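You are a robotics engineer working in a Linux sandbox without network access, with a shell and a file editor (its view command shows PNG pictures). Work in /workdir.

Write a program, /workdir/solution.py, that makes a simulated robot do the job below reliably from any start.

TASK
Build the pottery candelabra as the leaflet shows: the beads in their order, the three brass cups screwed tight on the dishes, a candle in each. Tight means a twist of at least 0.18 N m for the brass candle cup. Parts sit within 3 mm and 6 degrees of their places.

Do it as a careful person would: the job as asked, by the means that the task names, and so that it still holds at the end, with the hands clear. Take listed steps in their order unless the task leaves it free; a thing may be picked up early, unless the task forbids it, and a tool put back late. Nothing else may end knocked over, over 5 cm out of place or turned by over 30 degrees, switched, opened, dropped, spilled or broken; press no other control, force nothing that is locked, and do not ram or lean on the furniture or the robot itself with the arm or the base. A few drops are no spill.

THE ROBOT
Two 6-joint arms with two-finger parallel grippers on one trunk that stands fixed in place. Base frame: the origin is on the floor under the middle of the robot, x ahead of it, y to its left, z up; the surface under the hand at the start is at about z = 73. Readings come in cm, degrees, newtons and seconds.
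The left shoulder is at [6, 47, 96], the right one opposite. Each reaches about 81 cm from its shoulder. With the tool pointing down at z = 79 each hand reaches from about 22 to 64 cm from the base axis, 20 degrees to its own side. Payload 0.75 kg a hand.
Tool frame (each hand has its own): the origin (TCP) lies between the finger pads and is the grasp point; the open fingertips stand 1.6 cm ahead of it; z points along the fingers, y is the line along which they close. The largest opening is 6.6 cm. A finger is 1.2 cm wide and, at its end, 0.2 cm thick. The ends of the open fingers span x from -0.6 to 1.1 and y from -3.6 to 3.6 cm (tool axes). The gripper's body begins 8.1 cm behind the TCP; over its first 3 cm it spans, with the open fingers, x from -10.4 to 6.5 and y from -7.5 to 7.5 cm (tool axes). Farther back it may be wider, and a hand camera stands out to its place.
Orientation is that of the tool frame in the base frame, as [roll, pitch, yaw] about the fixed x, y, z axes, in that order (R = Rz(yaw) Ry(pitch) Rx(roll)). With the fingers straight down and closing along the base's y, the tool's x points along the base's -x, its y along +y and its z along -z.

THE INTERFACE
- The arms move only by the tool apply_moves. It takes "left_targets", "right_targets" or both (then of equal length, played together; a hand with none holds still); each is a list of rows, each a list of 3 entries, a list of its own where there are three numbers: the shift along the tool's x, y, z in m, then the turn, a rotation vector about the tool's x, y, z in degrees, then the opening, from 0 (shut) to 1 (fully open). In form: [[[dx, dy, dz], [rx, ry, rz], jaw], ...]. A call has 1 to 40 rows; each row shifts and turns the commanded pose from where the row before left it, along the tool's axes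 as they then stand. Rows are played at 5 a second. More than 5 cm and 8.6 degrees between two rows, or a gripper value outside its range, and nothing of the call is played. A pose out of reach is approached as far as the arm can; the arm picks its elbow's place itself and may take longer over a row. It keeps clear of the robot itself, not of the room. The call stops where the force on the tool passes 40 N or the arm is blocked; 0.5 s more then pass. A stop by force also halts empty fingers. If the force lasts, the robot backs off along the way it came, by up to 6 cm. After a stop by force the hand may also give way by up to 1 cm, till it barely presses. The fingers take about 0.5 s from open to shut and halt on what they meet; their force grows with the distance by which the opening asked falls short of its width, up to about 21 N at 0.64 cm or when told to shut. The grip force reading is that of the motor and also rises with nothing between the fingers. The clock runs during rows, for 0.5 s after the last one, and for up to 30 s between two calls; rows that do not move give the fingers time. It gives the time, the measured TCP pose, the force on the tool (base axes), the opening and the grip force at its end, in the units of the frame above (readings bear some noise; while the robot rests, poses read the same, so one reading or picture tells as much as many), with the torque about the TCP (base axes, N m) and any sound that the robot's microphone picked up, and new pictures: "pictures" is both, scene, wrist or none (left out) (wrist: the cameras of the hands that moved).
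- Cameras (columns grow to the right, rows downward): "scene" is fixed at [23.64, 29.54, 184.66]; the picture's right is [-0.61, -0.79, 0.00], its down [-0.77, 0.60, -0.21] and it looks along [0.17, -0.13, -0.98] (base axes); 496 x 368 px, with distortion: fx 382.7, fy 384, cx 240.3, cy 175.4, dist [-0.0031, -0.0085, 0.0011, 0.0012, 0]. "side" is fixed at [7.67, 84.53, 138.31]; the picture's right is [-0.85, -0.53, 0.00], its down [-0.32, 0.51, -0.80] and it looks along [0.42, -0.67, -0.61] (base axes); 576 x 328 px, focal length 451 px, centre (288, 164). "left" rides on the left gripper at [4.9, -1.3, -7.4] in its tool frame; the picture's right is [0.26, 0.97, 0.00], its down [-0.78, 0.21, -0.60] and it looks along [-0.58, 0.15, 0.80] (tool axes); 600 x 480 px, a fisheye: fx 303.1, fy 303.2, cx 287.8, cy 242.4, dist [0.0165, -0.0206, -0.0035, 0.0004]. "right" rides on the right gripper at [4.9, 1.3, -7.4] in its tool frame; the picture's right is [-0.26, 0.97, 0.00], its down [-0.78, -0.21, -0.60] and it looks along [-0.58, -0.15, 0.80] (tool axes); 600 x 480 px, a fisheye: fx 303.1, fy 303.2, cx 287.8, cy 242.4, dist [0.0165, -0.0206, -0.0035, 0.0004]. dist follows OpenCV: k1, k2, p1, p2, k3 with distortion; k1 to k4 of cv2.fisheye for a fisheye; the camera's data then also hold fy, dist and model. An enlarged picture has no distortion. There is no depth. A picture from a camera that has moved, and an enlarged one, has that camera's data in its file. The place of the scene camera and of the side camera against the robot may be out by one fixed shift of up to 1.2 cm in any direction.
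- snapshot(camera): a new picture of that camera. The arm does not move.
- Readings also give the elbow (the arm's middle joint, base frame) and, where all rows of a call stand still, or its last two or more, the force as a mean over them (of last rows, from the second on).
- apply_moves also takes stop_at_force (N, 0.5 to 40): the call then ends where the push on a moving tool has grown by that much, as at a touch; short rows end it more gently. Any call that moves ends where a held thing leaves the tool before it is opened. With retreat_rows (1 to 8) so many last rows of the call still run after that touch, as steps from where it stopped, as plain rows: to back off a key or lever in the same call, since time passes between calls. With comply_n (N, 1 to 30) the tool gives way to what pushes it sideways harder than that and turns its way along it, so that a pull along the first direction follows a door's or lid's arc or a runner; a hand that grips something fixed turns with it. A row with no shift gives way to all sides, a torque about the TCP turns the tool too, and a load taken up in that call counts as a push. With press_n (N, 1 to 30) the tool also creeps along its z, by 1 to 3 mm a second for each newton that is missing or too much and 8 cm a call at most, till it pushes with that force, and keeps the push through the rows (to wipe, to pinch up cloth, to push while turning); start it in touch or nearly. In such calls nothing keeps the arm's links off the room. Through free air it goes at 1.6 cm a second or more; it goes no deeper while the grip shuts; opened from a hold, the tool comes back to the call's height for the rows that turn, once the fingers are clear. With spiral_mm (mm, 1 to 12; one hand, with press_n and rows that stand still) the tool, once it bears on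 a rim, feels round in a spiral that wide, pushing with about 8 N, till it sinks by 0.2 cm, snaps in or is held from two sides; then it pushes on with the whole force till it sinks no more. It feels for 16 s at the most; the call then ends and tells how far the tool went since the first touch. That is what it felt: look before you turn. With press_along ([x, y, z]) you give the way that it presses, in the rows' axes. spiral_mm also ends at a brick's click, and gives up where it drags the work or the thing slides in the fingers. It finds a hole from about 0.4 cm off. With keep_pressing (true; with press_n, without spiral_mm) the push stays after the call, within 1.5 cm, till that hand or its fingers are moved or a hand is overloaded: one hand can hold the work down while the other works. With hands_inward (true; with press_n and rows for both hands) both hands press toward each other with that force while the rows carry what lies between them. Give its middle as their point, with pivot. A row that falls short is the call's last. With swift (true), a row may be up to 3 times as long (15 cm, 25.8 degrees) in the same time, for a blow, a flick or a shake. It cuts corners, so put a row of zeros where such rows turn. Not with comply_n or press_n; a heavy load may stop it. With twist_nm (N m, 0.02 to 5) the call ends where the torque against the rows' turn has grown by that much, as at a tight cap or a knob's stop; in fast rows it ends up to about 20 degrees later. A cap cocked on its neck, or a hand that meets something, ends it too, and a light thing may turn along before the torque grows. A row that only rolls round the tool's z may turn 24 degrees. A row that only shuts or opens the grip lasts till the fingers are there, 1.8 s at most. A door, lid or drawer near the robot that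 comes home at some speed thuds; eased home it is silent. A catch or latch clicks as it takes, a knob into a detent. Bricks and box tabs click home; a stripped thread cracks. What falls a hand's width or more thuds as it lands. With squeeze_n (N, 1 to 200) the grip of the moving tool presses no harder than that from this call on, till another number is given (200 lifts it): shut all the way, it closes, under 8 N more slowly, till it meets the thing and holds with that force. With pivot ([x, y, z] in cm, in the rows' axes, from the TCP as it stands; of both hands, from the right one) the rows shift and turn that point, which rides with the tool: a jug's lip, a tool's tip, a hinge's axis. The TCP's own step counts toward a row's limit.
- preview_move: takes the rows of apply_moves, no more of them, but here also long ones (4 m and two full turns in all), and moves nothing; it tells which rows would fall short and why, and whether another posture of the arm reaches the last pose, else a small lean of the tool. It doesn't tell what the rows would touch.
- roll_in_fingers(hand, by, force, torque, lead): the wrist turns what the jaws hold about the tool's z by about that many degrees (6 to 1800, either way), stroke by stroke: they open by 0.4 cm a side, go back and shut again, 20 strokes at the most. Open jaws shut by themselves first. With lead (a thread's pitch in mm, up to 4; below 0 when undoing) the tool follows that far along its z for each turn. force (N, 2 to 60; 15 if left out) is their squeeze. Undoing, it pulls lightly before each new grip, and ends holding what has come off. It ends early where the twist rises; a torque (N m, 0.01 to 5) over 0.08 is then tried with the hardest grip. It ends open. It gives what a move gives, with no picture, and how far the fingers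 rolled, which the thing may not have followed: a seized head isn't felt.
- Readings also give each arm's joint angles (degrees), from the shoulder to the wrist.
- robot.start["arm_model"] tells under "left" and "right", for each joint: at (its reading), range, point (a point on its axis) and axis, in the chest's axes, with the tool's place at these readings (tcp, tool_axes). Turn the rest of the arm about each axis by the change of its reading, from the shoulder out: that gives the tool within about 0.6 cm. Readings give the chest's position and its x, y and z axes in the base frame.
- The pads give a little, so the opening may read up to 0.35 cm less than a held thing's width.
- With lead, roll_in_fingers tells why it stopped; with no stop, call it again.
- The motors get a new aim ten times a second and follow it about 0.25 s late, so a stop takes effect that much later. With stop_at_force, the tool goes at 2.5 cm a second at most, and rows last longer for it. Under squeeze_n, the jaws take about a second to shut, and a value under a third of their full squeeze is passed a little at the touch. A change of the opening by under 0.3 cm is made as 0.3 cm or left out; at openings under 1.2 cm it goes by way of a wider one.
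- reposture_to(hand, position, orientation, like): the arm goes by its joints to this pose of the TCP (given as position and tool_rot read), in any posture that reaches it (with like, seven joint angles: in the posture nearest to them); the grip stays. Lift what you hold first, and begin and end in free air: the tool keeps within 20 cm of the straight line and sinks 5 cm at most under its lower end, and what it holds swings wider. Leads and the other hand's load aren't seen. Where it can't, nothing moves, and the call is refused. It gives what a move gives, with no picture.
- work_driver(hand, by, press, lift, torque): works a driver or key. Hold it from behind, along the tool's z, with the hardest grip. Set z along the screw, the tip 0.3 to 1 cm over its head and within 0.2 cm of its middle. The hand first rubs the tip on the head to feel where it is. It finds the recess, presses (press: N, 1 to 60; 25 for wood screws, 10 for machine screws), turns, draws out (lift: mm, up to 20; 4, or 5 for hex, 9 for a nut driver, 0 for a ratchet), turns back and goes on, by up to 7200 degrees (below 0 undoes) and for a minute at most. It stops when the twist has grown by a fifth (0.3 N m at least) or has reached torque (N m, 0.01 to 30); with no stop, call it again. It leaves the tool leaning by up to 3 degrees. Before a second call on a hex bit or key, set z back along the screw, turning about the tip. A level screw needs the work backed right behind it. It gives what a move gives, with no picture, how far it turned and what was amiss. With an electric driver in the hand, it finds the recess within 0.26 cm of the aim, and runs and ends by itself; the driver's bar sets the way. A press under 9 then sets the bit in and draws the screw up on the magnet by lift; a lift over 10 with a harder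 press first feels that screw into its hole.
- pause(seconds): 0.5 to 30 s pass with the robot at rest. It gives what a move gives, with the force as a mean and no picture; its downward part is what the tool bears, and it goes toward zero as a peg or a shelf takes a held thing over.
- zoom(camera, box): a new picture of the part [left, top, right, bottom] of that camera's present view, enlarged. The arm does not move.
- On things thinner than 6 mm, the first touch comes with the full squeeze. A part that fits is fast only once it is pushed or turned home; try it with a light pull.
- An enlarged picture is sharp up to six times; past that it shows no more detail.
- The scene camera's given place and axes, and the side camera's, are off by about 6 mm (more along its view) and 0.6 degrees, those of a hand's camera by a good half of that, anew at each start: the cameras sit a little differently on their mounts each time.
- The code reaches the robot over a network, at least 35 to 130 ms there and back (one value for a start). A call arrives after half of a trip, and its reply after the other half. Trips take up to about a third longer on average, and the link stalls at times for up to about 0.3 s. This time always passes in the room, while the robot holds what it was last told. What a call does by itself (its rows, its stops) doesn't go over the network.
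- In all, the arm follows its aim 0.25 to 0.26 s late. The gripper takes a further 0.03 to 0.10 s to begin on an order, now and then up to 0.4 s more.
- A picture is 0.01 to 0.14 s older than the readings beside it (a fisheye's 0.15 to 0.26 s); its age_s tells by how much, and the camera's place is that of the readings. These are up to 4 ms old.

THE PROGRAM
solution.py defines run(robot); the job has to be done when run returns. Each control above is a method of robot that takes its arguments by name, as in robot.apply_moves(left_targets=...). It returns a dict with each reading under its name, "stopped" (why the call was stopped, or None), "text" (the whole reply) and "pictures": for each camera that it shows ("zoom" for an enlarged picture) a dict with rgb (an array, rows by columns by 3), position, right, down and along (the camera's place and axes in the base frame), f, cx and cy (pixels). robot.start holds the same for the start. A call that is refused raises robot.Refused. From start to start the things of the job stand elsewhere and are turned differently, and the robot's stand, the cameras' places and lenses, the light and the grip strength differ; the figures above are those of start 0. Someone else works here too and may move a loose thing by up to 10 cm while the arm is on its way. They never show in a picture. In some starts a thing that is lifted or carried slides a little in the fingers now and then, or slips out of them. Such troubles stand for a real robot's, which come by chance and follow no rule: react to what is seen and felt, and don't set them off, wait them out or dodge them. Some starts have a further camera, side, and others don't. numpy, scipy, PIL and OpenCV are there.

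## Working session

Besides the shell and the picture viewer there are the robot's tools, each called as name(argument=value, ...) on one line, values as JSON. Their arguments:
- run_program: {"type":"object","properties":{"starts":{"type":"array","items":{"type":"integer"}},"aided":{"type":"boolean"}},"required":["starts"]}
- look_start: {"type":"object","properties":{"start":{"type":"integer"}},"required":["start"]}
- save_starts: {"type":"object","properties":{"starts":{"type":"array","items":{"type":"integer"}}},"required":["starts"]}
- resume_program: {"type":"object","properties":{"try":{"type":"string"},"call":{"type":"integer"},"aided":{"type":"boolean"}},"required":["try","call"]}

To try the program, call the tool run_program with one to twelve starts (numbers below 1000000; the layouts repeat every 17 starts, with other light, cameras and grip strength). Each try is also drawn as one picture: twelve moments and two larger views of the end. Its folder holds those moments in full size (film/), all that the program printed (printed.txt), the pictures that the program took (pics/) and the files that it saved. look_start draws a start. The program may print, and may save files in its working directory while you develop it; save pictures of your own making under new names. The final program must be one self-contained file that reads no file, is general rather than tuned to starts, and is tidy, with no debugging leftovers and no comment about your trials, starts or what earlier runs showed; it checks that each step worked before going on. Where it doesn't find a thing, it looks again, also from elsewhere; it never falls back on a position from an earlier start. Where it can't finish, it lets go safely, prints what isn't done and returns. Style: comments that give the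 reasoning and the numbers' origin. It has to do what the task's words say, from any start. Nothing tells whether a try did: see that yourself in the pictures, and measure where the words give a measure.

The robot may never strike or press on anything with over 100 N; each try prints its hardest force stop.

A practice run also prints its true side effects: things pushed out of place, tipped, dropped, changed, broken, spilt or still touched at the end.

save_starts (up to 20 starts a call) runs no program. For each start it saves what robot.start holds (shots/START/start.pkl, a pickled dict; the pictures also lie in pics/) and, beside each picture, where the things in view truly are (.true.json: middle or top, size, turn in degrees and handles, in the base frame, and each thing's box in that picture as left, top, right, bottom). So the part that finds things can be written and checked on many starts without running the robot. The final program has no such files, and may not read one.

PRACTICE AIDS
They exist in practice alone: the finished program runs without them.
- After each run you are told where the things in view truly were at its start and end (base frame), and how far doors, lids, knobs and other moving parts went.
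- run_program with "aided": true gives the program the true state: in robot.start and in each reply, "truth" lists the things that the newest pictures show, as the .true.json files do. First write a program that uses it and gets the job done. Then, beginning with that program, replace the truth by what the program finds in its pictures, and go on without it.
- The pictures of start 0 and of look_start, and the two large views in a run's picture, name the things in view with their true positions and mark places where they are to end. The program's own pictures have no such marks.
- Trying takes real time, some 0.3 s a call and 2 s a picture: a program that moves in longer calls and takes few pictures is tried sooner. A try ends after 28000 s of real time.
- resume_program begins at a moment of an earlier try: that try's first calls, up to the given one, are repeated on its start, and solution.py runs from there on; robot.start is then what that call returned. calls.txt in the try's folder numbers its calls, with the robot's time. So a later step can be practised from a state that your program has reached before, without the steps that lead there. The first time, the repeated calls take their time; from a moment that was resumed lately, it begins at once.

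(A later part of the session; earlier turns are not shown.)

```bash
cd /workdir && sed -n 1400,1760p /tmp/final.py
```

```text
                        if tilt == 90 and plan.possible:   # it must then lie right for a new grip
                            plan.cost += min(self.pose(each, gripped(held.kind, 60), point, axis, 5,
                                                       [(0, 0), LOOK]).cost for each in next_arms)
                        plan.cost += cost[k] + more
                        plans = [cheapest(plans + [plan])]
        return cheapest(plans)

    def swept(self, points, shifts):
        """For each shift of the base, how near its plate comes to each point on the way."""
        base = self.room.base
        places = base.p + shifts[:, None, None] * np.linspace(0, 1, 12)[:, None]
        return off_plate((points[:, None] - places) @ about(2, base.yaw)).min(-1)

    def drag(self):
        """How to pull the base to where the cups can be screwed on from straight above.

        Returns the shift, the things in its way, and the grip on the middle rod.
        """
        room, base = self.room, self.room.base
        shifts = np.mgrid[-28:1, -24:25, 0:1].reshape(3, -1).T.astype(float)
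        shifts = shifts[shifts[:, 0] <= -0.03 * np.abs(shifts[:, 1])]    # never up onto the mat
        rim = np.mgrid[-15:16:2, -5.4:5.5:5.4, 0:1].reshape(3, -1).T @ about(2, base.yaw).T
        rim = base.p + shifts[:, None] + rim
        on_mat = (room.floor(rim) == MAT).mean(1)
        points = np.array([thing.p for thing in room.things]).reshape(-1, 3)
        gaps = self.swept(points, shifts) - [thing.shape.radius for thing in room.things]
        rods = base.rods() + shifts[:, None]
        nearer, farther = np.sort(self.distances(rods), 0)
        # Half on the mat it would rock on the mat's edge; near the stand a hand has no room.
        cost = (0.2 * norm(shifts) + 3 * (on_mat % 1 > 0) + 40 * on_mat * (1 - on_mat)
                + 5 * (gaps < 1.5).sum(1) + 0.5 * (gaps < 4).sum(1)
                + 0.5 * np.maximum(nearer.max(1) - UPRIGHT_REACH + 2, 0)
                + 0.5 * np.maximum(farther - 64, 0).sum(1)
                + 1.5 * np.maximum(STAND_X + 9 - rods[..., 0], 0).sum(1)
                + NO_WAY * (nearer.max(1) > UPRIGHT_REACH)
                + NO_WAY * (rods[..., 0].min(1) < min(STAND_X + 6, base.rods()[:, 0].min())))
        # To reach a far part the arm lies low over the last 32 cm, where no rod should stand.
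        for point, distances in zip(points, self.distances(points).T):
            if distances.min() > 64:
                back = unit((self.arms[distances.argmin()].shoulder - point) * [1, 1, 0])
                lane = point + np.clip((rods - point) @ back, 0, 32)[..., None] * back
                cost += np.maximum(11 - norm((rods - lane)[..., :2]).min(1), 0)
        for k in np.argsort(cost)[:40]:
            in_way = [thing for thing, gap in zip(room.things, gaps[k]) if gap < 1.5]
            plan = cheapest(self.pinch(arm, lean, shifts[k], in_way)
                            for arm in self.arms for lean in (30, 38, 46))
            if cost[k] < NO_WAY / 2 and plan.cost < 25:
                return shifts[k], in_way, plan
        return shifts[0], [], cheapest([])

    def pinch(self, arm, lean, shift, gone):
        """A grip on the middle rod, low down so that the base doesn't tip when it is pulled."""
        room, held = self.room, gripped('ball', lean)

        def on_the_way(p, R):
            return sum(room.cost(arm, p + share * shift, R, 3.0, [(0, 0), LOOK], gone + [room.base])
                       for share in (0.33, 0.67, 1)) / 2
        return self.pose(arm, held, room.base.p + 2.2 * room.base.R[:, 2], room.base.R[:, 2], 3.0,
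                         [(0, 0), LOOK], gone, on_the_way)

    def overview(self, arm, lean, roll):
        """A pose near this lean and roll from which the hand's camera sees the whole base."""
        middle = self.room.base.p + 3 * UP
        more, distance = np.mgrid[0:40:2, 25:38:3].reshape(2, -1)
        R = leaning(arm.bearing(middle), lean + more) @ about(2, roll)
        # The base then shows just clear of the fingers, 13 degrees inward from the tool's z.
        ahead = np.array([4.9, 0, -7.4]) + np.outer(distance, about(1, -13)[:, 2])
        p = middle - (R @ ahead[..., None])[..., 0]
        cost = self.room.cost(arm, p, R, FULL_OPENING, [(0, 0), (-2, 0)])
        cost += 0.3 * more + 0.5 * distance
        return Plan(cost.min(), arm, None, p[cost.argmin()], R[cost.argmin()])

    def viewpoint(self, point, turn_away):
        """A pose from which a hand's camera sees a point from 16 cm, from a side that varies."""
        plans = []
        for arm, lean in product(self.arms, (30, 50)):
            ahead = Thing('ball', np.array([0.3, 0, 8.0]), leaning(0, lean).T, 1.0)
            wanted = about(2, arm.bearing(point) + (0, 50, -50, 20)[turn_away % 4])[:, 0]
            plans.append(self.pose(arm, ahead, point, UP, FULL_OPENING, [(0, 0), (0, -2)], (),
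                                   lambda p, R: -5 * unit(R[:, :, 2] * [1, 1, 0]) @ wanted))
            plans[-1].cost += 3 * arm.parked + 0.3 * lean
        return cheapest(plans)
# -------------------------------------------------------------------------------------- the job

# The leaflet's steps 2 to 7: what goes on the first outer rod, the middle one and the other.
LEAFLET = (('diamond', 'ball', 'diamond'), ('ball', 'disc', 'ball'), ('disc', 'barrel', 'disc'),
           ('dish',) * 3, ('cup',) * 3, ('candle',) * 3)
# Leans and rolls from which an arm first sights the base; together they move every joint.
CALIBRATION = ((0, 0), (5, 70), (30, 20), (5, -70), (20, -20))
# The tilts of its axis at which a part may come to rest, on the flat or on the mat's edge.
TILTS = {'diamond': (0, 25, 50, 90), 'ball': (0, 45, 90), 'barrel': (0, 90), 'disc': (0, 22),
         'dish': (0, 22, 180), 'cup': (0, 90, 180), 'candle': (0, 90)}
PLATE_SHOWS = 0.35                   # a bare plate scores 0.85, and 0.5 under full stacks
STROKE = 140                         # the last joint turns a cup from minus to plus this angle
TIGHT = 0.18                         # N m, as the task asks
FIRM = 1.4 * TIGHT                   # what is aimed at, where the grip allows it
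WRIST_FRICTION = 0.03                # N m that the last joint reads when it turns in free air


def rests(kind, tilts, step):
    """Orientations of a part with its axis at these tilts, about `step` apart round the upright."""
    for tilt in tilts:
        span = 180 if tilt == 90 and kind in BEADS else 360
        count = int(span * np.sin(np.radians(tilt)) / step) + 1
        yield from about(2, np.arange(count) * span / count) @ about(1, tilt)


class Job:
    def __init__(self, robot):
        self.robot = robot
        self.arms = [Arm(robot, side) for side in ('left', 'right')]
        self.plan = Planner(self.arms)
        self.base = self.room = None
        self.surveyed = None         # the base's place in the last survey, if it showed there
        self.sighted = False         # whether a hand has seen the base since then
        self.offsets = []            # where the hands found things, less where the survey saw them
        self.drags = 0
        self.doubted = set()         # the rods whose dish has to be looked for again
        self.unsure = True           # whether the table has to be surveyed before going on

    # ---- getting about

    def bring(self, arm, p, R, picture=True):
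        arm.parked = False
        if not arm.aim_known:
            if arm.pose[0][2] < 95:                        # a jump begins and ends in free air
                arm.move(arm.pose[0] + 4 * UP, free=False)
            arm.jump(arm.q)
        arm.glide(self.room.route(arm, p, R), picture=picture)

    def bring_to_look(self, plan):
        self.bring(plan.arm, plan.p - LOOK[0] * plan.R[:, 2] + LOOK[1] * UP, plan.R)

    def look_from(self, plan):
        """Bring a hand to a viewpoint, and return its arm."""
        if not plan.possible:
            raise Trouble('no hand can get a view of it')
        self.use(plan.arm)
        self.bring(plan.arm, plan.p, plan.R)
        return plan.arm

    def withdraw(self, arm, picture=False):
        """Draw the open fingers off a part, first along themselves."""
        p, R = arm.pose
        near, far = (p - 2.5 * R[:, 2], R), (p - LOOK[0] * R[:, 2] + LOOK[1] * UP, R)
        arm.glide(np.vstack([arm.line(arm.pose, near), arm.line(near, far)]), 1.5, picture=picture)

    def park(self, arm):
        """Fold an arm back over the robot's stand, clear of the work and of the scene camera."""
        if not arm.parked:
            p = np.array([11.0, -20.0 * arm.sign, 103.0])
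            R = leaning(arm.bearing(p), 0)
            if self.room:
                self.bring(arm, p, R, picture=False)
            arm.jump(arm.inverse(p, R))
            arm.parked = True

    def use(self, arm):
        """Make ready to work with this arm.  Tells whether it had to look at the base first."""
        self.park(self.arms[1 - self.arms.index(arm)])
        views = CALIBRATION[:0 if self.sighted else 1] if arm.calibrated else CALIBRATION
        for lean, roll in views:
            plan = self.plan.overview(arm, lean, roll)
            if plan.possible:
                arm.jaw = 1.0
                self.bring(arm, plan.p, plan.R)
                picture = arm.picture()
                if not arm.camera_known:
                    arm.find_camera([picture, self.robot.start['pictures'][arm.side]])
                self.base.sight(arm, arm.view(picture))
        if not self.sighted and self.surveyed is not None and not any(self.base.stacks):
            self.align(self.base.p - self.surveyed)        # the survey places a bare plate best
        arm.calibrated = self.sighted = True
        return bool(views)

    # ---- looking

    def survey(self):
        """Find the base and the loose parts from overhead."""
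        for arm in self.arms:
            self.park(arm)
        survey, base = Survey(overhead_tiles(self.robot)), self.base
        shift = self.room.shift if self.room else np.zeros(3)
        score, p, R = survey.find_base()
        shows = score > PLATE_SHOWS
        if base is None:
            p, R = (p, R) if shows else self.seek_base(survey.regions)
            base = self.base = Base(self.arms, p, R)
        else:
            # Where the stacks hide too much of the plate, a hand will look where it last stood.
            p, R = (p, R) if shows else (base.p - shift, base.R)
            R = R @ about(2, 180 * (R[:, 0] @ base.R[:, 0] < 0))
            if norm((p + shift - base.p)[:2]) > 2 or angle(R[:, 0], base.R[:, 0]) > 6:
                base.p, base.R = p + shift, R
            base.loosen([1.5, 1.5, 0.5, 3.0, 3.0, 3.0])
        self.room = self.plan.room = Room(survey, survey.find_things(base.model(), p, R), base)
        self.room.slide(shift)
        self.surveyed, self.sighted, self.unsure = p if shows else None, False, False

    def align(self, offset):
        """Move all that the survey saw to where the hands mostly find it, given one more offset."""
        self.offsets.append(offset)
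        self.room.slide(np.median(self.offsets, axis=0) - self.room.shift)

    def loose(self, kind):
        """The loose parts of this kind that a hand may reach: 78 cm from a shoulder at most."""
        return [thing for thing in self.room.things
                if thing.kind == kind and self.plan.distances(thing.p).min() < 78]

    def any_promising(self, kind):
        return any(self.plan.failures_at(thing) < 2 for thing in self.loose(kind))

    def hand_surveys(self, regions):
        """Surveys from the hands' cameras, which see behind what hides things from overhead."""
        for side, bearing in ((0, -60), (1, 60), (0, -15), (1, 15), (0, 20), (1, -20)):
            arm = self.arms[side]
            p, R = arm.shoulder + about(2, bearing) @ [34, 0, 5], leaning(bearing, 0)
            if self.room:
                self.use(arm)
                arm.jaw = 1.0
                self.bring(arm, p, R)
            else:                    # nothing is mapped yet, but this is 28 cm over the table
                self.park(self.arms[1 - side])
                arm.parked = False
                arm.jump(arm.inverse(p, R))
                arm.follow([], picture=True, free=False)
            try:
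                yield Survey([arm.view()], regions)
            except Trouble:          # too little of the table shows from here
                continue

    def seek_base(self, regions):
        """The base's pose from whichever of the hands' views shows it best."""
        score, p, R = max((survey.find_base() for survey in self.hand_surveys(regions)),
                          key=lambda found: found[0], default=(0, None, None))
        if score <= PLATE_SHOWS:
            raise Trouble('the base does not show')
        return p, R

    def look_around(self, kind):
        """Look for a part of this kind from several places, until one turns up."""
        base, room = self.base, self.room
        for survey in self.hand_surveys(room.regions):
            survey.count_as_ground(base.model()[:1], base.p, base.R)
            things = survey.find_things(base.model()[1:], base.p, base.R)
            found = [thing for thing in things if thing.kind == kind and thing.score > 0.5]
            room.things = found + [thing for thing in room.things
                                   if all(norm(thing.p - new.p) > 3 for new in found)]
            if self.any_promising(kind):
                return

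    def locate(self, thing, view):
        """Find a loose part near its surveyed place, in whichever way it rests.

        Its true height follows from what it stands on.  Returns how much higher the arm sees
        it, which far from the base can be a centimetre either way.
        """
        base, model, fits = self.base, alone(thing.shape), []
        floors = self.room.floor(thing.p + 2 * CIRCLE)     # near the mat's edge it may be either
        if off_plate((thing.p - base.p) @ base.R) < 0:
            floors = [base.p[2]]
        view.cover(base.model()[1:], base.p, base.R)

        def attempt(place, p, R):
            weight = belief([2, 2, 0.3], 4 if abs(R[2, 2]) > 0.999 else 12)
            fit = Fit(view, model, (place, R), weight, (8, 5, 3, 2, 1.5, 1.5), (p, R))
            # The less usual rests need better proof.
            usual = 1 if R[2, 2] > 0.999 else 0.95 if R[2, 2] > -0.5 else 0.85
            fits.append((usual * fit.merit(), fit))
        heights = np.arange(min(floors) - 0.7, max(floors) + 1.0, 0.7)
        for height, R in product(heights, rests(thing.kind, TILTS[thing.kind], 28)):
            p = np.r_[thing.p[:2], height + resting_height(thing.shape, R[:, 2])]
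            for place in search(view, model, p, R, 80):
                ray = place - view.eye
                attempt(view.eye + ray * np.clip((p - view.eye)[2] / ray[2], 0.8, 1.2), p, R)
        fit = max(fits, key=lambda pair: pair[0])[1]
        if thing.kind == 'ball':     # only its small hole shows its axis, so the search is finer
            for R in rests('ball', range(18, 91, 18), 18):
                attempt(fit.p, fit.p, R)
            fit = max(fits, key=lambda pair: pair[0])[1]
        if fit.plain_share()[0] < 0.53 or fit.length < 7:  # a part that is there gives over 0.6
            raise Trouble(f'the {thing.kind} is not where it was seen')
        if thing.score < 1:
            self.align(self.room.shift + fit.p - thing.p)
        foot = fit.p[2] - resting_height(thing.shape, fit.R[:, 2])
        error = foot - np.clip(foot, min(floors), max(floors))
        thing.p, thing.R, thing.score = fit.p - error * UP, fit.R, 1.0
        return error

    def look_in_hand(self, arm):
        """See how the held part sits in the fingers.  Returns the view, with the part masked."""
        held, (p, R), view = arm.held, arm.pose, arm.view()
        if arm.opening < 2 * held.shape.radius - 0.8:
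            arm.held = None
            raise Trouble(f'the {held.kind} has slipped out')
        # The fingers centre it between them, but it may slide on the pads and swing about them.
        model, (p0, R0) = alone(held.shape), (p + R @ (held.p * [1, 0, 1]), R @ held.R)
        weight, reaches = belief([0.4, 0.05, 0.4], [4, 8, 4], R), (10, 8, 5, 3, 2, 1.5, 1.5)
        fit = Fit(view, model, (p0, R0), weight, reaches, step=0.1)
        if fit.score < 0.7:
            tilts = [turn(R @ (x, y, 0)) @ R0 for x, y in
                     ((0, 0), (0, 14), (0, -14), (0, 30), (0, -30), (10, 0), (-10, 0))]
            other = max((Fit(view, model, (place, tilted), weight, reaches[1:], (p0, tilted), 0.1)
                         for tilted in tilts for place in search(view, model, p0, tilted, 40)),
                        key=Fit.merit)
            if other.merit() > 1.06 * fit.merit():
                fit = other
        if fit.score < 0.4:
            raise Trouble(f'the {held.kind} does not show in the fingers')
        held.p, held.R = R.T @ (fit.p - p), R.T @ fit.R
        view.cover(model, fit.p, fit.R)
        return view

    def fit_top(self, view, index, p, R):
        """Fit the top part of a stack, with the base seen at this pose.

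        A part that is there scores over 0.5, and one that is missing under 0.45.
        """
        kind, axis = self.base.stacks[index][-1], R[:, 2]
        p, weight = p + R @ self.base.top(index), belief([0.08, 0.08, 0.5], 3, R)
        fit = best(Fit(view, alone(MOUNTED[kind]), (p + up * axis, R), weight,
                       (6, 4, 3, 2, 1.5, 1.5), (p, R), 0.1) for up in (0, 0.45, 1.0))
        return fit, (fit.p - p) @ axis, axis

    def look_at_top(self, arm, index):
        """Returns the fit of a stack's top part, its height over its seat, and the rod's axis."""
        base, view = self.base, arm.view()
        clear = view.mask.copy()
        view.cover(alone(SHAPES[base.stacks[index][-1]]), base.p + base.R @ base.top(index), base.R,
                   grow=10)
        seen = base.sight(arm, view)
        view.mask = clear
        return self.fit_top(view, index, *seen)

    # ---- handling

    def close_on(self, arm, width, name):
        arm.grip(0)
        if not -0.6 < arm.opening - width < 0.3:           # the pads give by up to 0.35 cm
            arm.grip(width + 1.5)
            raise Trouble(f'the fingers did not get hold of the {name}')

    def fetch(self, things, index):
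        """Pick up the handiest of these things, and return the arm that holds it."""
        looked = None
        for _ in range(9):
            plan = self.plan.grasp(things, index, looked)
            blocker = index is not None and plan.tightness > 10 and self.plan.blocker(things, index)
            if blocker:
                self.set_down(self.fetch([blocker], None))
                looked = None
                continue
            if not plan.possible:
                # One at the very end of the reach may be a little nearer than the survey has it.
                unseen = [thing for thing in things if thing.score < 1]
                if not unseen:
                    raise Trouble('no hand can get at one' if things else 'none is to be seen')
                self.locate(unseen[0], self.look_from(self.plan.viewpoint(unseen[0].p, 0)).view())
                continue
            arm, thing = plan.arm, plan.thing
            if looked and looked.arm is arm and norm(turn_vector(plan.R @ looked.R.T)) < 25:
```

```bash
cd /workdir && sed -n 1760,2100p /tmp/final.py
```

```text
            if looked and looked.arm is arm and norm(turn_vector(plan.R @ looked.R.T)) < 25:
                break
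            if not self.use(arm):
                arm.jaw = 1.0
                self.bring_to_look(plan)
                self.plan.failures.append(thing.p)
                error = self.locate(thing, arm.view()) * UP
                self.plan.failures.pop()
                looked, things = plan, [thing]
        else:
            raise Trouble('no grip on it will do')
        self.plan.failures.append(thing.p)
        # A second look from just short of the grip takes out the arm's error at this posture.
        arm.jaw = open_for(thing.kind, 1.0) / FULL_OPENING
        arm.move(plan.p + error - 2.5 * plan.R[:, 2], plan.R, picture=True)
        view = arm.view()
        fit = Fit(view, alone(thing.shape), (thing.p + error, thing.R), belief(0.3, 3), step=0.1)
        if fit.score < 0.45:
            raise Trouble(f'the {thing.kind} is no longer where it was')
        thing.p, thing.R = fit.p, fit.R
        arm.move(thing.p - arm.pose[1] @ (plan.held.p + 1.9 * UP), pace=1)
        for short in (1.0, 0.0):
            axis = arm.pose[1][:, 2]
            arm.settle(plan.held.p, thing.p, axis, 0.2)
            arm.steer(plan.held.p, thing.p, axis, arm.miss(plan.held.p, thing.p) @ axis - short,
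                      free=short > 0)
        p, R = arm.pose
        if norm(arm.miss(plan.held.p, thing.p)) > 0.8:
            raise Trouble(f'the hand does not get to the {thing.kind}')
        self.close_on(arm, 2 * thing.shape.radius, thing.kind)
        self.room.things.remove(thing)
        upside_down = plan.held.R[:, 2] @ R.T @ thing.R[:, 2] < 0
        arm.held = Thing(thing.kind, R.T @ (thing.p - p),
                         R.T @ thing.R @ about(0, 180 * upside_down), 1.0)
        arm.move(p + 4 * UP, picture=True)
        self.look_in_hand(arm)
        self.plan.failures.pop()
        return arm

    def set_down(self, arm, index=None, shift=None):
        """Put the held part on a free spot."""
        plan, held = self.plan.set_down(arm, index, shift), arm.held
        if not plan.possible:
            raise Trouble(f'there is no place to put the {held.kind} down')
        point, axis = plan.p + plan.R @ held.p, plan.R @ held.R[:, 2]
        self.bring(arm, plan.p + 3 * UP, plan.R)
        self.look_in_hand(arm)
        R = swing(plan.R @ held.R[:, 2], axis) @ plan.R
        # The floor's height is known to some 0.3 cm; the soft joints take up the excess.
        arm.move(point - R @ held.p - 0.3 * UP, R, pace=0.6, free=False)
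        p, R = arm.pose
        arm.release(open_for(held.kind, 0.8))
        self.room.things.append(Thing(held.kind, p + R @ held.p, R @ held.R, 1.0))
        self.unsure |= 45 < angle(axis, UP) < 85           # it falls over to one side
        self.withdraw(arm)

    def drag(self, plan, shift):
        """Pull the base along the table by its middle rod: it is too heavy to lift."""
        arm, base = plan.arm, self.base
        arm.jaw = 3.0 / FULL_OPENING
        self.bring_to_look(plan)
        p, _ = base.sight(arm, arm.view())
        goal = plan.p + p - base.p
        arm.move(goal - 2.5 * plan.R[:, 2], plan.R)
        arm.move(goal, plan.R, pace=1, free=False)
        self.close_on(arm, 2 * ROD_RADIUS, 'middle rod')
        # The hand sinks with the plate as that comes off the mat.
        under = base.p + np.mgrid[-13:14:2, -4:5, 0:1].reshape(3, -1).T @ about(2, base.yaw).T
        way = np.outer(np.linspace(0, 1, 30), shift)
        way[:, 2] = self.room.floor(under + way[:, None]).mean(1) - self.room.floor(under).mean()
        p, R = arm.pose
        self.unsure, self.drags = True, self.drags + 1
        arm.glide(arm.inverse(p + way, np.broadcast_to(R, (30, 3, 3))), 0.8, free=False)
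        # Against the plate's friction the soft joints trail by up to 4 cm, so the aim goes on
        # ahead.  The plate then comes in jerks of some 2 cm, so half of that is near enough.
        goal = ahead = p + way[-1]
        for _ in range(7):
            left = (goal - arm.pose[0]) * [1, 1, 0]
            path, ahead = arm.line((ahead, R), (ahead + unit(left), R)), ahead + unit(left)
            if (left @ unit(shift) < 1.1 or arm.spare(ahead, R) < 0
                    or self.room.stand_gap(arm, path).min() < 0):
                break
            arm.glide(path, 0.8, free=False)
        base.p = base.p + arm.pose[0] - p
        arm.release(3.0)
        self.withdraw(arm)

    def present(self, arm, index):
        """Hold a part just over its place.  Returns the base's pose as the hand then sees it,
        or None if that can't be done with this grip."""
        base, held = self.base, arm.held
        middle = np.array([ROD_X[index], 0, base.mouth(index, held.kind) + held.shape.half])
        for _ in range(4):
            plan, planned = self.plan.mount(arm, held, index), held.R[:, 2]
            if not plan.possible:
                return None
            R = self.wound_back(arm, plan.p, plan.R) if held.kind == 'cup' else plan.R
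            seen = base.p, base.R
            for height, go in ((HOVER, partial(self.bring, arm)),
                               (1.3, partial(arm.move, pace=1, picture=True)),
                               (0.9, partial(arm.move, pace=1))):
                R = swing(R @ held.R[:, 2], seen[1][:, 2]) @ R
                go(seen[0] + seen[1] @ (middle + height * UP) - R @ held.p, R)
                if height < 1:
                    return seen
                view = self.look_in_hand(arm)
                seen = base.sight(arm, view)
                # A dish sits just under the rod's tip, so it alone can have been knocked off.
                if (held.kind == 'cup' and index not in self.doubted
                        and self.fit_top(view, index, *seen)[0].score < 0.45):
                    self.doubted.add(index)
                    raise Trouble('the dish does not show under the cup')
                if angle(planned, held.R[:, 2]) > 3:       # it has swung in the fingers
                    break
        raise Trouble(f'the {held.kind} does not stay put in the fingers')

    def mount(self, arm, index):
        """Put the held part on its rod, or a candle into its cup, and let go of it.

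        Returns False, with the part still in the hand, if it has to be gripped another way.
        """
        base, held = self.base, arm.held
        kind, half = held.kind, held.shape.half
        try:
            for _ in range(3):
                seen = self.present(arm, index)
                if not seen:
                    return False
                axis, foot = seen[1][:, 2], held.p - half * held.R[:, 2]
                mouth = seen[0] + seen[1] @ [ROD_X[index], 0, base.mouth(index, kind)]
                # The chamfers end 0.22 cm down; a cup goes 0.4 cm before its thread bears.
                entered = arm.thread(foot, mouth, axis, 0.31 if kind == 'cup' else 0.5)
                base.loosen([0.3, 0.3, 0.03, 0.2, 0.2, 1.5])
                if entered:
                    break
                arm.move(arm.pose[0] + 2 * axis, pace=1)
            else:
                raise Trouble(f'the {kind} does not go on')
            # A cup is pressed onto its thread and a candle home; the others drop the last 0.2 cm.
            seat = base.seat(index, kind) - half - base.mouth(index, kind)
            end = {'cup': -0.65, 'candle': seat - 0.45}.get(kind, seat + 0.2)
            left = arm.miss(foot, mouth) @ axis + end
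            arm.move(arm.pose[0] + left * axis, pace=0.8, free=False)
            if kind == 'cup':
                self.stroke(arm)
            else:
                arm.release(open_for(kind, 0.6))
                self.withdraw(arm, picture=True)
            return True
        finally:
            # One that has slipped out over the rod may be in its place all the same.
            if arm.held is None and norm((arm.pose[0] - base.rods()[index])[:2]) < 9:
                base.stacks[index].append(kind)

    # ---- the cups

    @staticmethod
    def wound_back(arm, p, R):
        """The tool's axes with the last joint turned back to the beginning of a stroke."""
        return arm.forward(np.r_[arm.inverse(p, R)[:5], -STROKE * arm.sign])[1]

    def stroke(self, arm):
        """Turn the held cup on by one stroke and let go.  Returns the twist that it reached."""
        twists = [arm.roll(STROKE - arm.sign * arm.q[5], 12, twist_nm=0.12)]
        reached = 0.0
        if arm.reply['stopped'] or twists[0] > 0.15:
            # At its seat it is turned on in small steps.  The fingers slip on it from 0.2 to
            # 0.35 N m and would walk off it in a long slide, hence no more than 40 degrees.
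            # One reading scatters by 0.035 N m, so three are averaged.
            while len(twists) < 17 and arm.sign * arm.q[5] < HIGHEST[5] - 3 and reached < FIRM:
                twists.append(arm.roll(2.5, 3))
                if len(twists) > 3:
                    reached = max(reached, np.mean(twists[-3:]) - WRIST_FRICTION)
        # The fingers open under load: to take the strain off first might twist the cup back.
        arm.held = None
        arm.grip(open_for('cup', 0.5))
        return reached

    def tighten(self, index):
        """Screw down the cup that sits on a rod, stroke by stroke, until it is tight."""
        base, held = self.base, gripped('cup', 0)
        stack = base.stacks[index]
        stack.pop()
        plans = [self.plan.mount(arm, held, index) for arm in self.arms]
        stack.append('cup')
        plan = min(plans, key=lambda plan: plan.cost + 100 * plan.arm.parked)
        arm = plan.arm
        if not plan.possible:
            raise Trouble('no hand can get at the cup from above')
        if norm(arm.pose[0] - plan.p) > 2:
            self.use(arm)
            arm.jaw = open_for('cup', 1.0) / FULL_OPENING
            p = base.p + base.R @ (base.top(index) + 5 * UP)
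            self.bring(arm, p, self.wound_back(arm, p, plan.R), picture=False)
        firmest = [0.0, 0.0]
        for _ in range(10):
            arm.roll(-STROKE - arm.sign * arm.q[5], 24)
            arm.follow([], picture=True, free=False)
            fit, _, axis = self.look_at_top(arm, index)
            if fit.score < 0.45:
                return False
            R = swing(arm.pose[1][:, 2], -axis) @ arm.pose[1]
            arm.move(fit.p - R @ held.p, R, pace=0.8)
            arm.settle(held.p, fit.p, axis, 0.07)
            self.close_on(arm, 2 * held.shape.radius, 'cup')
            arm.move(arm.pose[0] - 0.1 * axis, pace=1, free=False)
            firmest = sorted(firmest + [self.stroke(arm)])[-2:]
            base.loosen([0.1, 0.1, 0.02, 0.1, 0.1, 2.0])
            # A twist that is only just enough has to be reached with two grips, to rule out noise.
            if firmest[1] >= FIRM or firmest[0] > TIGHT + 0.02:
                print(f'The cup on rod {index + 1} has taken a twist of {firmest[1]:.2f} N m.')
                self.withdraw(arm, picture=True)
                return True
        raise Trouble('the cup does not come tight')

    # ---- the steps; each tells whether it is done, and is repeated until it is

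    def place_base(self):
        """Bring the base to where it stands firm and every rod can be reached from above."""
        if not self.sighted:
            self.use(min(self.arms, key=lambda arm: norm(arm.shoulder - self.base.p)))
        near = self.plan.distances(self.base.rods()).min(0).max() < UPRIGHT_REACH + 1.5
        # It turns as it is pulled, and may end up on the mat's edge after all.
        if near and self.drags >= (1 if angle(self.base.R[:, 2], UP) < 1.5 else 2):
            return True
        shift, in_way, plan = self.plan.drag()
        if near and (norm(shift) < 2 or not plan.possible):
            return True
        if not plan.possible:
            raise Trouble('no hand can pull it to a better place')
        if in_way:
            self.set_down(self.fetch(in_way[:1], None), shift=shift)
        elif not self.use(plan.arm):
            self.drag(plan, shift)
        return False

    def add(self, index, level):
        """Do one of the leaflet's steps on one rod."""
        kind, stack = LEAFLET[level][index], self.base.stacks[index]
        recheck = kind == 'cup' and len(stack) == level and index in self.doubted
        if (recheck or len(stack) < level) and not self.add(index, level - 1):
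            return False
        if len(stack) == level:
            if not self.any_promising(kind):
                self.look_around(kind)
            arm = self.fetch(self.loose(kind), index)
            if not self.mount(arm, index):
                self.set_down(arm, index)
                return False
        if kind == 'cup' and not self.tighten(index) or not self.sits(index):
            stack.pop()
            raise Trouble(f'the {kind} is not on its rod')
        return True

    def sits(self, index):
        """Whether the top part of a stack is really there, seen from other sides if need be."""
        base = self.base
        kind = base.stacks[index][-1]
        point = base.p + base.R @ base.top(index)
        arms = [arm for arm in self.arms if not arm.parked and norm(arm.pose[0] - point) < 12]
        misses = 0
        for attempt in range(5):
            if attempt or not arms:
                arms = [self.look_from(self.plan.viewpoint(point, attempt))]
            try:
                fit, high, _ = self.look_at_top(arms[0], index)
            except Trouble:                                # too little of the base showed
                continue
            if fit.score > 0.5:
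                if high > 0.45:      # 0.3 cm is allowed, and the fit scatters by 0.15
                    print(f'The {kind} on rod {index + 1} seems to sit {high:.1f} cm high.')
                return True
            misses += 1
        if misses < 3:
            raise Trouble('the base is not where it was expected')
        return False

    def recover(self):
        """After trouble: put down what is held, get the hands clear and look at the table anew."""
        for arm in self.arms:
            if arm.held:
                arm.grip(0)
            if arm.held and arm.opening > 2 * arm.held.shape.radius - 0.8:
                self.set_down(arm)
            elif not arm.parked and arm.jaw < 0.1:
                arm.release(max(arm.opening + 1, 3))
        self.survey()

    def insist(self, task, step, *arguments):
        """Repeat a step until it is done, recovering from trouble in between."""
        self.plan.variety, self.plan.failures, reason = 0.0, [], 'it takes too many moves'
        for _ in range(12):
            try:
                if self.unsure:
                    self.recover()
                if step(*arguments):
                    return
            except (Trouble, self.robot.Refused) as trouble:
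                print(f'Trouble while trying to {task}: {trouble}.')
                self.unsure, reason = True, trouble
                self.plan.variety += 1.5
        raise Trouble(f'could not {task}: {reason}')

    def finish(self):
        """Let go safely and take the hands away."""
        for arm in self.arms:
            for _ in range(3):
                try:
                    if arm.held:
                        self.set_down(arm)
                    if arm.jaw < 0.1:
                        arm.release(arm.opening + 1.5)
                    self.park(arm)
                except (Trouble, self.robot.Refused) as trouble:
                    print(f'The {arm.side} hand was held up: {trouble}.')


def run(robot):
    job = Job(robot)
    try:
        job.insist('bring the base within reach', job.place_base)
        for level, kinds in enumerate(LEAFLET):
            for index in (0, 2, 1):
                job.insist(f'put a {kinds[index]} on rod {index + 1}', job.add, index, level)
        for index in (0, 2):         # the hands have passed these since they were last seen
            job.insist(f'keep the candle on rod {index + 1}', job.add, index, len(LEAFLET) - 1)
        print('The candelabra is built.')
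    except Trouble as trouble:
        print(f'Not finished: {trouble}.  The steps after that are not done either.')
    job.finish()
```

```bash
cd /workdir && cat dev/mk.sh dev/hook.py; echo ------; cat dev/x4.py | head -60; echo -----; cat runs/027_start270/printed.txt | tail -20; ls runs/027_start270 | grep -v "^im_\|^ov_" | tr '\n' ' '
```

```text
#!/bin/bash
# mk.sh [experiment.py [state.pkl]]
cd /workdir
cat src/p*.py dev/hook.py > solution.py
[ -n "$2" ] && python -c "import sys,zlib,base64;print('STATE=%r'%base64.b64encode(zlib.compress(open('$2','rb').read())))" >> solution.py
[ -n "$1" ] && cat $1 >> solution.py
python -m py_compile solution.py
import pickle as _pickle, time as _time, os as _os
np.set_printoptions(precision=2, suppress=True, linewidth=200)
_LOG = []; _N = [0]; _T = [0.0]; _F = []
def debug(*a):
    if not _F: _F.append(open('debug.txt', 'w') if _os.environ.get('DEVOUT') is None else __import__('sys').stdout)
    print('[%d %.0fs]' % (_N[0], _T[0]), *a, file=_F[0], flush=True)
def overlay(view, *fits):
    im = view.rgb[..., ::-1].copy(); im[view.mask > 0] = im[view.mask > 0] * 0.6 + 30
    for f in fits:
        for q, g in zip(getattr(f, 'pixels', []), getattr(f, 'found', [])):
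            cv2.circle(im, (int(q[0] * 16), int(q[1] * 16)), 11, (0, 255, 0) if g > .35 else (255, 0, 255), -1, cv2.LINE_AA, 4)
    return im
def show(tag, view, *fits):
    if _os.environ.get('DEVOUT') is None: cv2.imwrite('ov_%04d_%s.jpg' % (_N[0], tag), overlay(view, *fits), [1, 92])
def show_survey(S, room):
    if _os.environ.get('DEVOUT') is not None: return
    im = S.colour[..., ::-1].astype(np.uint8).copy()
    for m, c in ((S.mat, (255, 255, 0)), (S.cloth, (0, 255, 255)), (S.leaflet, (255, 0, 255))): cv2.drawContours(im, cv2.findContours(m, cv2.RETR_LIST, cv2.CHAIN_APPROX_NONE)[0], -1, c, 1)
    for t in room.things:
        r, c = S.shown_at(t.p - room.shift).astype(int); cv2.putText(im, '%s %.2f' % (t.kind[:4], t.score), (int(c) - 20, int(r) - 12), 0, .4, (255, 255, 255), 1, cv2.LINE_AA); cv2.circle(im, (int(c), int(r)), 2, (0, 255, 0), -1)
    cv2.imwrite('ov_%04d_survey.jpg' % _N[0], im, [1, 92])
class Log:
    def __init__(s, robot): s.r = robot; s.start = robot.start; s.Refused = robot.Refused; s.f = open('calls.pkl', 'wb'); _pickle.dump(dict(call='start', args={}, reply=s.strip(robot.start)), s.f)
    def strip(s, r):
        d = {a: b for a, b in r.items() if a != 'pictures'}
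        d['pictures'] = {c: {a: b for a, b in p.items() if a != 'rgb'} for c, p in r.get('pictures', {}).items()}
        for c, p in r.get('pictures', {}).items():
            fn = 'im_%04d_%s.png' % (_N[0], c); cv2.imwrite(fn, p['rgb'][..., ::-1]); d['pictures'][c]['file'] = fn
        return d
    def __getattr__(s, name):
        f = getattr(s.r, name)
        def g(**k):
            t = _time.time(); r = f(**k); _N[0] += 1; _T[0] = r.get('time_s', _T[0])
            _pickle.dump(dict(call=name, args=k, reply=s.strip(r), wall=_time.time() - t), s.f); s.f.flush()
            return r
        return g
import io as _io, base64 as _b64, zlib as _zlib
class _P(_pickle.Pickler):
    def persistent_id(s, o):
        if isinstance(o, Log): return ('robot', 0)
        if isinstance(o, type) and globals().get(o.__name__) is o: return ('class', o.__name__)
        if isinstance(o, Turned):
            for k, v in SHAPES.items():
                if v is o: return ('shape', k)
        if isinstance(o, (View, Fit)): return ('none', 0)
        if isinstance(o, np.ndarray) and o.nbytes > 1e6: return ('maps', np.packbits(o < 0))
def _maps(k):
    class S: pass
    S.regions = tuple(np.moveaxis(np.unpackbits(k).reshape(MAP_SIZE + (3,)), -1, 0))
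    return Room(S, [], None).maps
def checkpoint(state):
    with open('state_%04d.pkl' % _N[0], 'wb') as f: _P(f).dump(state)
    debug('checkpoint')
def restore(blob, robot):
    class U(_pickle.Unpickler):
        def persistent_load(s, i): return {'robot': lambda k: robot, 'class': lambda k: globals()[k], 'shape': lambda k: SHAPES[k], 'none': lambda k: None, 'maps': _maps}[i[0]](i[1])
    return U(_io.BytesIO(_zlib.decompress(_b64.b64decode(blob)))).load()
------
_fb = Survey.find_base; BLIND=[True]
def _find(s):
    if len(s.tiles) > 1 and BLIND[0]:
        BLIND[0] = False; debug('(overhead base search blinded)', _fb(s)); return None
    r = _fb(s); debug('found', r and r[0]); return r
Survey.find_base = _find
def run(robot):
    robot = Log(robot); job = Job(robot)
    job.insist('base', job.place_base)
    job.insist('first', job.add, 0, 0)
    BLIND[0] = True; job.unsure = True
    job.insist('second', job.add, 2, 0)
    job.finish()
-----
Trouble while trying to put a disc on rod 2: the disc is no longer where it was.
The cup on rod 1 has taken a twist of 0.28 N m.
The cup on rod 3 has taken a twist of 0.26 N m.
The cup on rod 2 has taken a twist of 0.27 N m.
The candelabra is built.
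calls.pkl calls.txt debug.txt film film.png pics printed.txt solution.py state_0075.pkl state_0096.pkl state_0115.pkl state_0136.pkl state_0161.pkl state_0195.pkl state_0221.pkl state_0244.pkl state_0266.pkl state_0289.pkl state_0314.pkl state_0335.pkl state_0398.pkl state_0455.pkl state_0512.pkl state_0538.pkl state_0561.pkl state_0585.pkl 
```

```bash
cd /workdir && cat dev/t45.py; python dev/t45.py 2>&1 | tail -40; grep -n "twist\|stroke" runs/027_start270/debug.txt | head -60
```

```text
import glob,re,numpy as np
rows=[]
for f in sorted(glob.glob('runs/02[2-7]*/debug.txt')):
    F=[];S=[]
    for l in open(f):
        m=re.match(r'\[(\d+) \d+s\] gap ([\d.]+) ([\d.]+)',l)
        if m and 2.3<float(m[2])<2.8: F.append(float(m[3]))
        m=re.search(r'steps \[(.*)\] reached',l)
        if m: S.append(np.array(m[1].split(),float))
    if S and F:
        long=[s[1:] for s in S if len(s)>12]
        rows.append((np.median(F),f[5:8]+'/'+f.split('start')[1][:-10],len(S),' '.join('%d:%.2f'%(len(s),np.mean(s[1:])) for s in S)))
for r in sorted(rows): print('%.1f'%r[0],*r[1:])
19.9 027/261 9 17:0.20 17:0.20 17:0.19 17:0.18 17:0.13 17:0.19 17:0.21 17:0.21 17:0.14
20.9 022/0 3 17:0.24 17:0.24 17:0.23
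20.9 027/264 6 15:0.22 17:0.20 17:0.14 17:0.19 17:0.20 17:0.19
20.9 022/5 5 13:0.18 17:0.20 12:0.19 17:0.18 17:0.21
22.9 024/213 3 17:0.22 17:0.24 14:0.24
23.0 025/238 3 9:0.24 8:0.25 11:0.24
23.0 027/271 3 10:0.25 13:0.23 9:0.24
23.9 024/218 3 11:0.26 10:0.26 10:0.24
24.3 024/215 3 13:0.23 4:0.30 7:0.28
25.0 024/219 3 10:0.24 13:0.25 17:0.23
25.2 025/208 3 6:0.26 4:0.29 17:0.23
25.9 022/4 3 17:0.22 10:0.25 17:0.21
25.9 025/222 3 17:0.21 13:0.23 11:0.25
26.0 025/211 3 17:0.22 7:0.25 17:0.23
27.9 024/220 3 15:0.23 17:0.22 10:0.24
29.1 022/1 3 6:0.26 4:0.29 6:0.26
29.1 027/269 3 11:0.24 4:0.31 4:0.30
30.0 024/217 3 17:0.24 4:0.29 8:0.24
30.0 025/223 3 8:0.25 6:0.29 4:0.29
30.9 027/260 3 6:0.26 6:0.26 6:0.25
31.0 022/7 3 9:0.27 5:0.28 6:0.25
31.0 025/235 3 5:0.27 5:0.28 6:0.28
31.2 022/6 3 6:0.26 5:0.28 7:0.24
31.8 027/258 3 4:0.30 4:0.30 6:0.26
32.0 025/212 3 7:0.25 9:0.25 5:0.28
32.7 027/268 3 5:0.28 6:0.26 4:0.37
32.8 022/26 3 4:0.34 5:0.27 7:0.27
32.8 027/267 3 7:0.26 4:0.32 5:0.27
32.9 025/209 3 4:0.31 8:0.27 7:0.26
33.0 024/214 3 9:0.24 5:0.27 4:0.33
33.0 024/216 3 5:0.27 6:0.27 7:0.26
33.0 025/233 3 6:0.27 11:0.25 6:0.26
33.0 027/266 3 5:0.27 13:0.24 5:0.27
33.0 027/270 3 7:0.28 5:0.28 5:0.27
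33.1 022/3 2 8:0.26 4:0.36
33.1 024/207 3 7:0.23 5:0.28 5:0.28
33.1 027/262 3 7:0.26 4:0.34 7:0.24
33.2 024/206 3 7:0.25 7:0.25 4:0.35
753:[366 713s] stroke 0.03 turned 281.6 [32.78  8.18 85.24] [-0.6, 0.2, 4.0] 2.72
764:[374 730s] stroke 0.06 turned 277.8 [32.82  8.18 85.08] [-0.8, 1.8, 5.4] 2.74
774:[381 747s] stroke 0.07 turned 278.5 [32.78  8.15 85.04] [-1.1, 1.6, 8.1] 2.7
787:[390 765s] stroke -0.17 turned 248.0 [32.72  8.2  85.15] [-0.5, 0.8, 0.7] 2.7
839:[420 822s] stroke 0.04 turned 276.9 [ 26.65 -10.89  85.23] [0.1, -0.9, 5.0] 2.7
849:[427 840s] stroke 0.03 turned 280.3 [ 26.63 -10.82  85.45] [-0.7, 0.4, 2.8] 2.7
863:[438 859s] stroke 0.04 turned 279.2 [ 26.61 -10.88  84.97] [-0.4, -0.5, 5.3] 2.74
878:[449 879s] stroke -0.16 turned 251.1 [ 26.62 -10.95  85.2 ] [0.3, 1.5, 0.8] 2.7
935:[478 932s] stroke 0.09 turned 279.1 [29.69 -1.52 87.96] [-0.3, -0.2, 0.4] 2.72
945:[485 950s] stroke 0.09 turned 279.9 [29.74 -1.52 87.99] [1.0, -0.9, 6.4] 2.7
959:[496 970s] stroke 0.04 turned 279.3 [29.68 -1.47 87.97] [0.5, 0.7, 2.5] 2.66
973:[506 987s] stroke -0.16 turned 250.0 [29.68 -1.43 87.2 ] [1.0, 1.5, -0.7] 2.72
```

```bash
cd /workdir && sed -n 725,800p runs/027_start270/debug.txt | grep -v "  follow" | cut -c1-220; grep -n "DEV" src/p8_job.py | head -50; sed -n 360,400p runs/027_start270/calls.txt | cut -c1-200
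```

```text
[355 689s] gap 2.74 33.5
[356 691s] in hand cup 0.78 [0.06 0.   1.12] [-0.03  0.    0.01] turn [-0.35  0.41 -0.  ] gap 2.74
[356 691s] mount cost 6.1 lean 1 [54.97 30.77 86.53  0.96 62.14 -0.83]
[357 697s] in hand cup 0.87 [0.05 0.   1.14] [-0.01  0.    0.01] turn [-0.15 -0.28  0.01] gap 2.74
[357 697s] sight left score 0.71 len 82 doubt 0.23 [ 0.06  0.08  0.05 -0.1  -0.24  0.22]
[357 697s] top dish 0.85 len 30 [-0.02  0.02  0.02] tilt 0.8
[358 699s] in hand cup 0.87 [0.05 0.   1.14] [ 0.  0. -0.] turn [ 0.15  0.04 -0.  ] gap 2.74
[358 699s] sight left score 0.72 len 74 doubt 0.20 [ 0.02  0.02 -0.01 -0.08 -0.07  0.01]
[358 699s] top dish 0.86 len 27 [-0.    0.   -0.01] tilt 0.7
[359 700s]     thread [ 0.05 -0.06  0.78] 0 [1.2, -0.3, 1.4]
[360 701s]     thread [ 0.02 -0.05  0.62] 0 [0.4, -0.3, 0.5]
[361 702s]     thread [-0.01 -0.04  0.29] 0 [-0.5, -0.4, 0.7]
[362 703s]     thread [-0.   -0.04  0.07] 0 [0.0, -0.3, 0.1]
[363 704s]     thread [-0.02 -0.03 -0.23] 0 [0.2, -0.9, 0.1]
[364 705s]     thread [-0.05  0.02 -0.43] 0 [-0.5, 0.3, 4.6]
[364 705s] entered True
[365 706s] down [ 0.05  0.01 -0.43] -0.85 [-0.5, -0.3, 6.8]
[366 713s] stroke 0.03 turned 281.6 [32.78  8.18 85.24] [-0.6, 0.2, 4.0] 2.72
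[369 718s] sight left score 0.75 len 65 doubt 0.34 [ 0.03  0.02  0.06 -0.1   0.04  0.23]
[369 718s] top cup 0.84 len 31 [0.08 0.04 0.3 ] tilt 0.8
[371 722s] settle 0.04
[372 723s] gap 2.74 32.4
[374 730s] stroke 0.06 turned 277.8 [32.82  8.18 85.08] [-0.8, 1.8, 5.4] 2.74
[377 736s] sight left score 0.72 len 70 doubt 0.21 [ 0.02 -0.05  0.05 -0.07  0.02 -0.05]
[377 736s] top cup 0.83 len 31 [0.07 0.03 0.19] tilt 0.8
[378 737s] settle 0.05
[379 738s] gap 2.7 32.6
[381 747s] stroke 0.07 turned 278.5 [32.78  8.15 85.04] [-1.1, 1.6, 8.1] 2.7
[384 752s] sight left score 0.73 len 67 doubt 0.21 [-0.01 -0.03  0.02 -0.03  0.01  0.04]
[384 752s] top cup 0.84 len 32 [0.09 0.02 0.1 ] tilt 0.7
[387 755s] settle 0.04
[388 757s] gap 2.7 32.8
[390 765s] stopped stopped in row 22 (left hand): the torque grew by the amount asked; the commanded pose is now the measured one
[390 765s] stroke -0.17 turned 248.0 [32.72  8.2  85.15] [-0.5, 0.8, 0.7] 2.7
[396 770s]   steps [-0.17  0.22  0.25  0.25  0.33  0.26  0.34] reached 0.282
[398 774s] sight left score 0.78 len 120 doubt 0.22 [ 0.02 -0.09 -0.04 -0.09 -0.01 -0.05]
[398 774s] top cup 0.82 len 33 [-0.    0.01  0.25] tilt 0.5
[398 774s] checkpoint
[398 774s] ===== put a cup on rod 3
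[398 774s] grasp right cup [ 61.66 -43.41  75.35] cost 6.5 lean 0 [ 3.69 55.6  57.07  0.   67.33  0.  ]
[403 788s] locate cup 0.91 len 33 [ 61.4  -43.29  75.59] [-0.26  0.11  0.24] axis [-0.01 -0.01  1.  ] [2.9  2.88 1.99 1.9  1.76 1.52]
[403 788s] grasp right cup [ 61.4  -43.29  75.4 ] cost 5.6 lean 0 [ 3.72 54.25 59.71  0.28 65.2  -0.21]
91:            debug('offset', self.room.shift, 'base', self.base.p, turn_vector(self.base.R))  #DEV
118:        debug('survey', p, ['%s %.0f %.0f %.2f%s' % (t.kind, *t.p[:2], t.score, 'L' * int(t.R[2, 2] < .5)) for t in self.room.things])  #DEV
119:        show_survey(survey, self.room)  #DEV
167:            debug('look around', ['%s %.0f %.0f %.2f' % (t.kind, *t.p[:2], t.score) for t in things])  #DEV
203:        debug('locate', thing.kind, '%.2f' % fit.plain_share()[0], 'len %.0f' % fit.length, fit.p, fit.p - thing.p, 'axis', fit.R[:, 2], np.sort([f[0] for f in fits])[::-1][:6])  #DEV
204:        show('locate', view, fit)  #DEV
205:        self.fits = fits  #DEV
233:        debug('in hand', held.kind, '%.2f' % fit.score, R.T @ (fit.p - p), R.T @ (fit.p - p0), 'turn', turn_vector(swing(held.R[:, 2], R.T @ fit.R[:, 2])), 'gap', arm.opening)  #DEV
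234:        show('hand', view, fit)  #DEV
250:        debug('top', kind, '%.2f' % fit.score, 'len %.0f' % fit.length, R.T @ (fit.p - p), 'tilt %.1f' % angle(fit.R[:, 2], axis))  #DEV
251:        show('top', view, fit)  #DEV
268:        debug('gap', arm.opening, arm.reply[arm.side + '_grasp_force'])  #DEV
280:                debug('blocker', blocker.kind)  #DEV
292:            debug('grasp', arm.side, thing.kind, thing.p, 'cost %.1f' % plan.cost, 'lean %.0f' % angle(plan.held.R[:, 2], -UP), arm.inverse(plan.p, plan.R))  #DEV
310:        debug('near %.2f' % fit.score, fit.p - thing.p - error)  #DEV
311:        show('near', view, fit)  #DEV
322:        debug('at grasp', R.T @ (thing.p - p) - plan.held.p)  #DEV
341:        debug('set down', arm.side, held.kind, point, axis, 'cost %.1f' % plan.cost)  #DEV
375:            debug('  drag left', left, 'lead', ahead - goal, arm.reply[arm.side + '_wrist_force'])  #DEV
392:            debug('mount cost %.1f' % plan.cost, 'lean %.0f' % angle(arm.held.R[:, 2], -UP), arm.inverse(plan.p, plan.R))  #DEV
431:                debug('entered', entered)  #DEV
443:            debug('down', seen[1].T @ -arm.miss(foot, mouth), '%.2f' % seat, arm.reply[arm.side + '_wrist_force'])  #DEV
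464:        q6 = arm.q[5]  #DEV
466:        debug('stroke %.2f' % twists[0], 'turned %.1f' % (arm.sign * (arm.q[5] - q6)), arm.pose[0], arm.reply[arm.side + '_wrist_force'], arm.opening)  #DEV
476:            debug('  steps', np.array(twists), 'reached %.3f' % reached)  #DEV
530:        debug('drag', shift, [t.kind for t in in_way], plan.arm and plan.arm.side, 'cost %.1f' % plan.cost)  #DEV
595:        debug('=====', task)  #DEV
604:                debug('TROUBLE', trouble)  #DEV
625:    robot = Log(robot)  #DEV
632:                checkpoint(job)  #DEV
360 701.4 s apply_moves
361 702.3 s apply_moves
362 703.1 s apply_moves
363 704.0 s apply_moves
364 704.8 s apply_moves
365 705.7 s apply_moves
366 712.7 s apply_moves
367 714.2 s apply_moves
368 717.2 s apply_moves
369 718.2 s apply_moves
370 721.1 s apply_moves
371 722.0 s apply_moves
372 723.4 s apply_moves
373 724.3 s apply_moves
374 730.0 s apply_moves
375 731.4 s apply_moves
376 734.6 s apply_moves
377 735.6 s apply_moves
378 737.0 s apply_moves
379 738.5 s apply_moves
380 739.3 s apply_moves
381 746.8 s apply_moves
382 748.2 s apply_moves
383 751.3 s apply_moves
384 752.3 s apply_moves
385 753.7 s apply_moves
386 754.5 s apply_moves
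387 755.4 s apply_moves
388 756.9 s apply_moves
389 757.7 s apply_moves
390 765.1 s apply_moves
391 765.9 s apply_moves
392 766.8 s apply_moves
393 767.6 s apply_moves
394 768.5 s apply_moves
395 769.3 s apply_moves
396 770.2 s apply_moves
397 771.6 s apply_moves
398 774.3 s apply_moves
399 777.7 s apply_moves
400 778.6 s reposture_to
```

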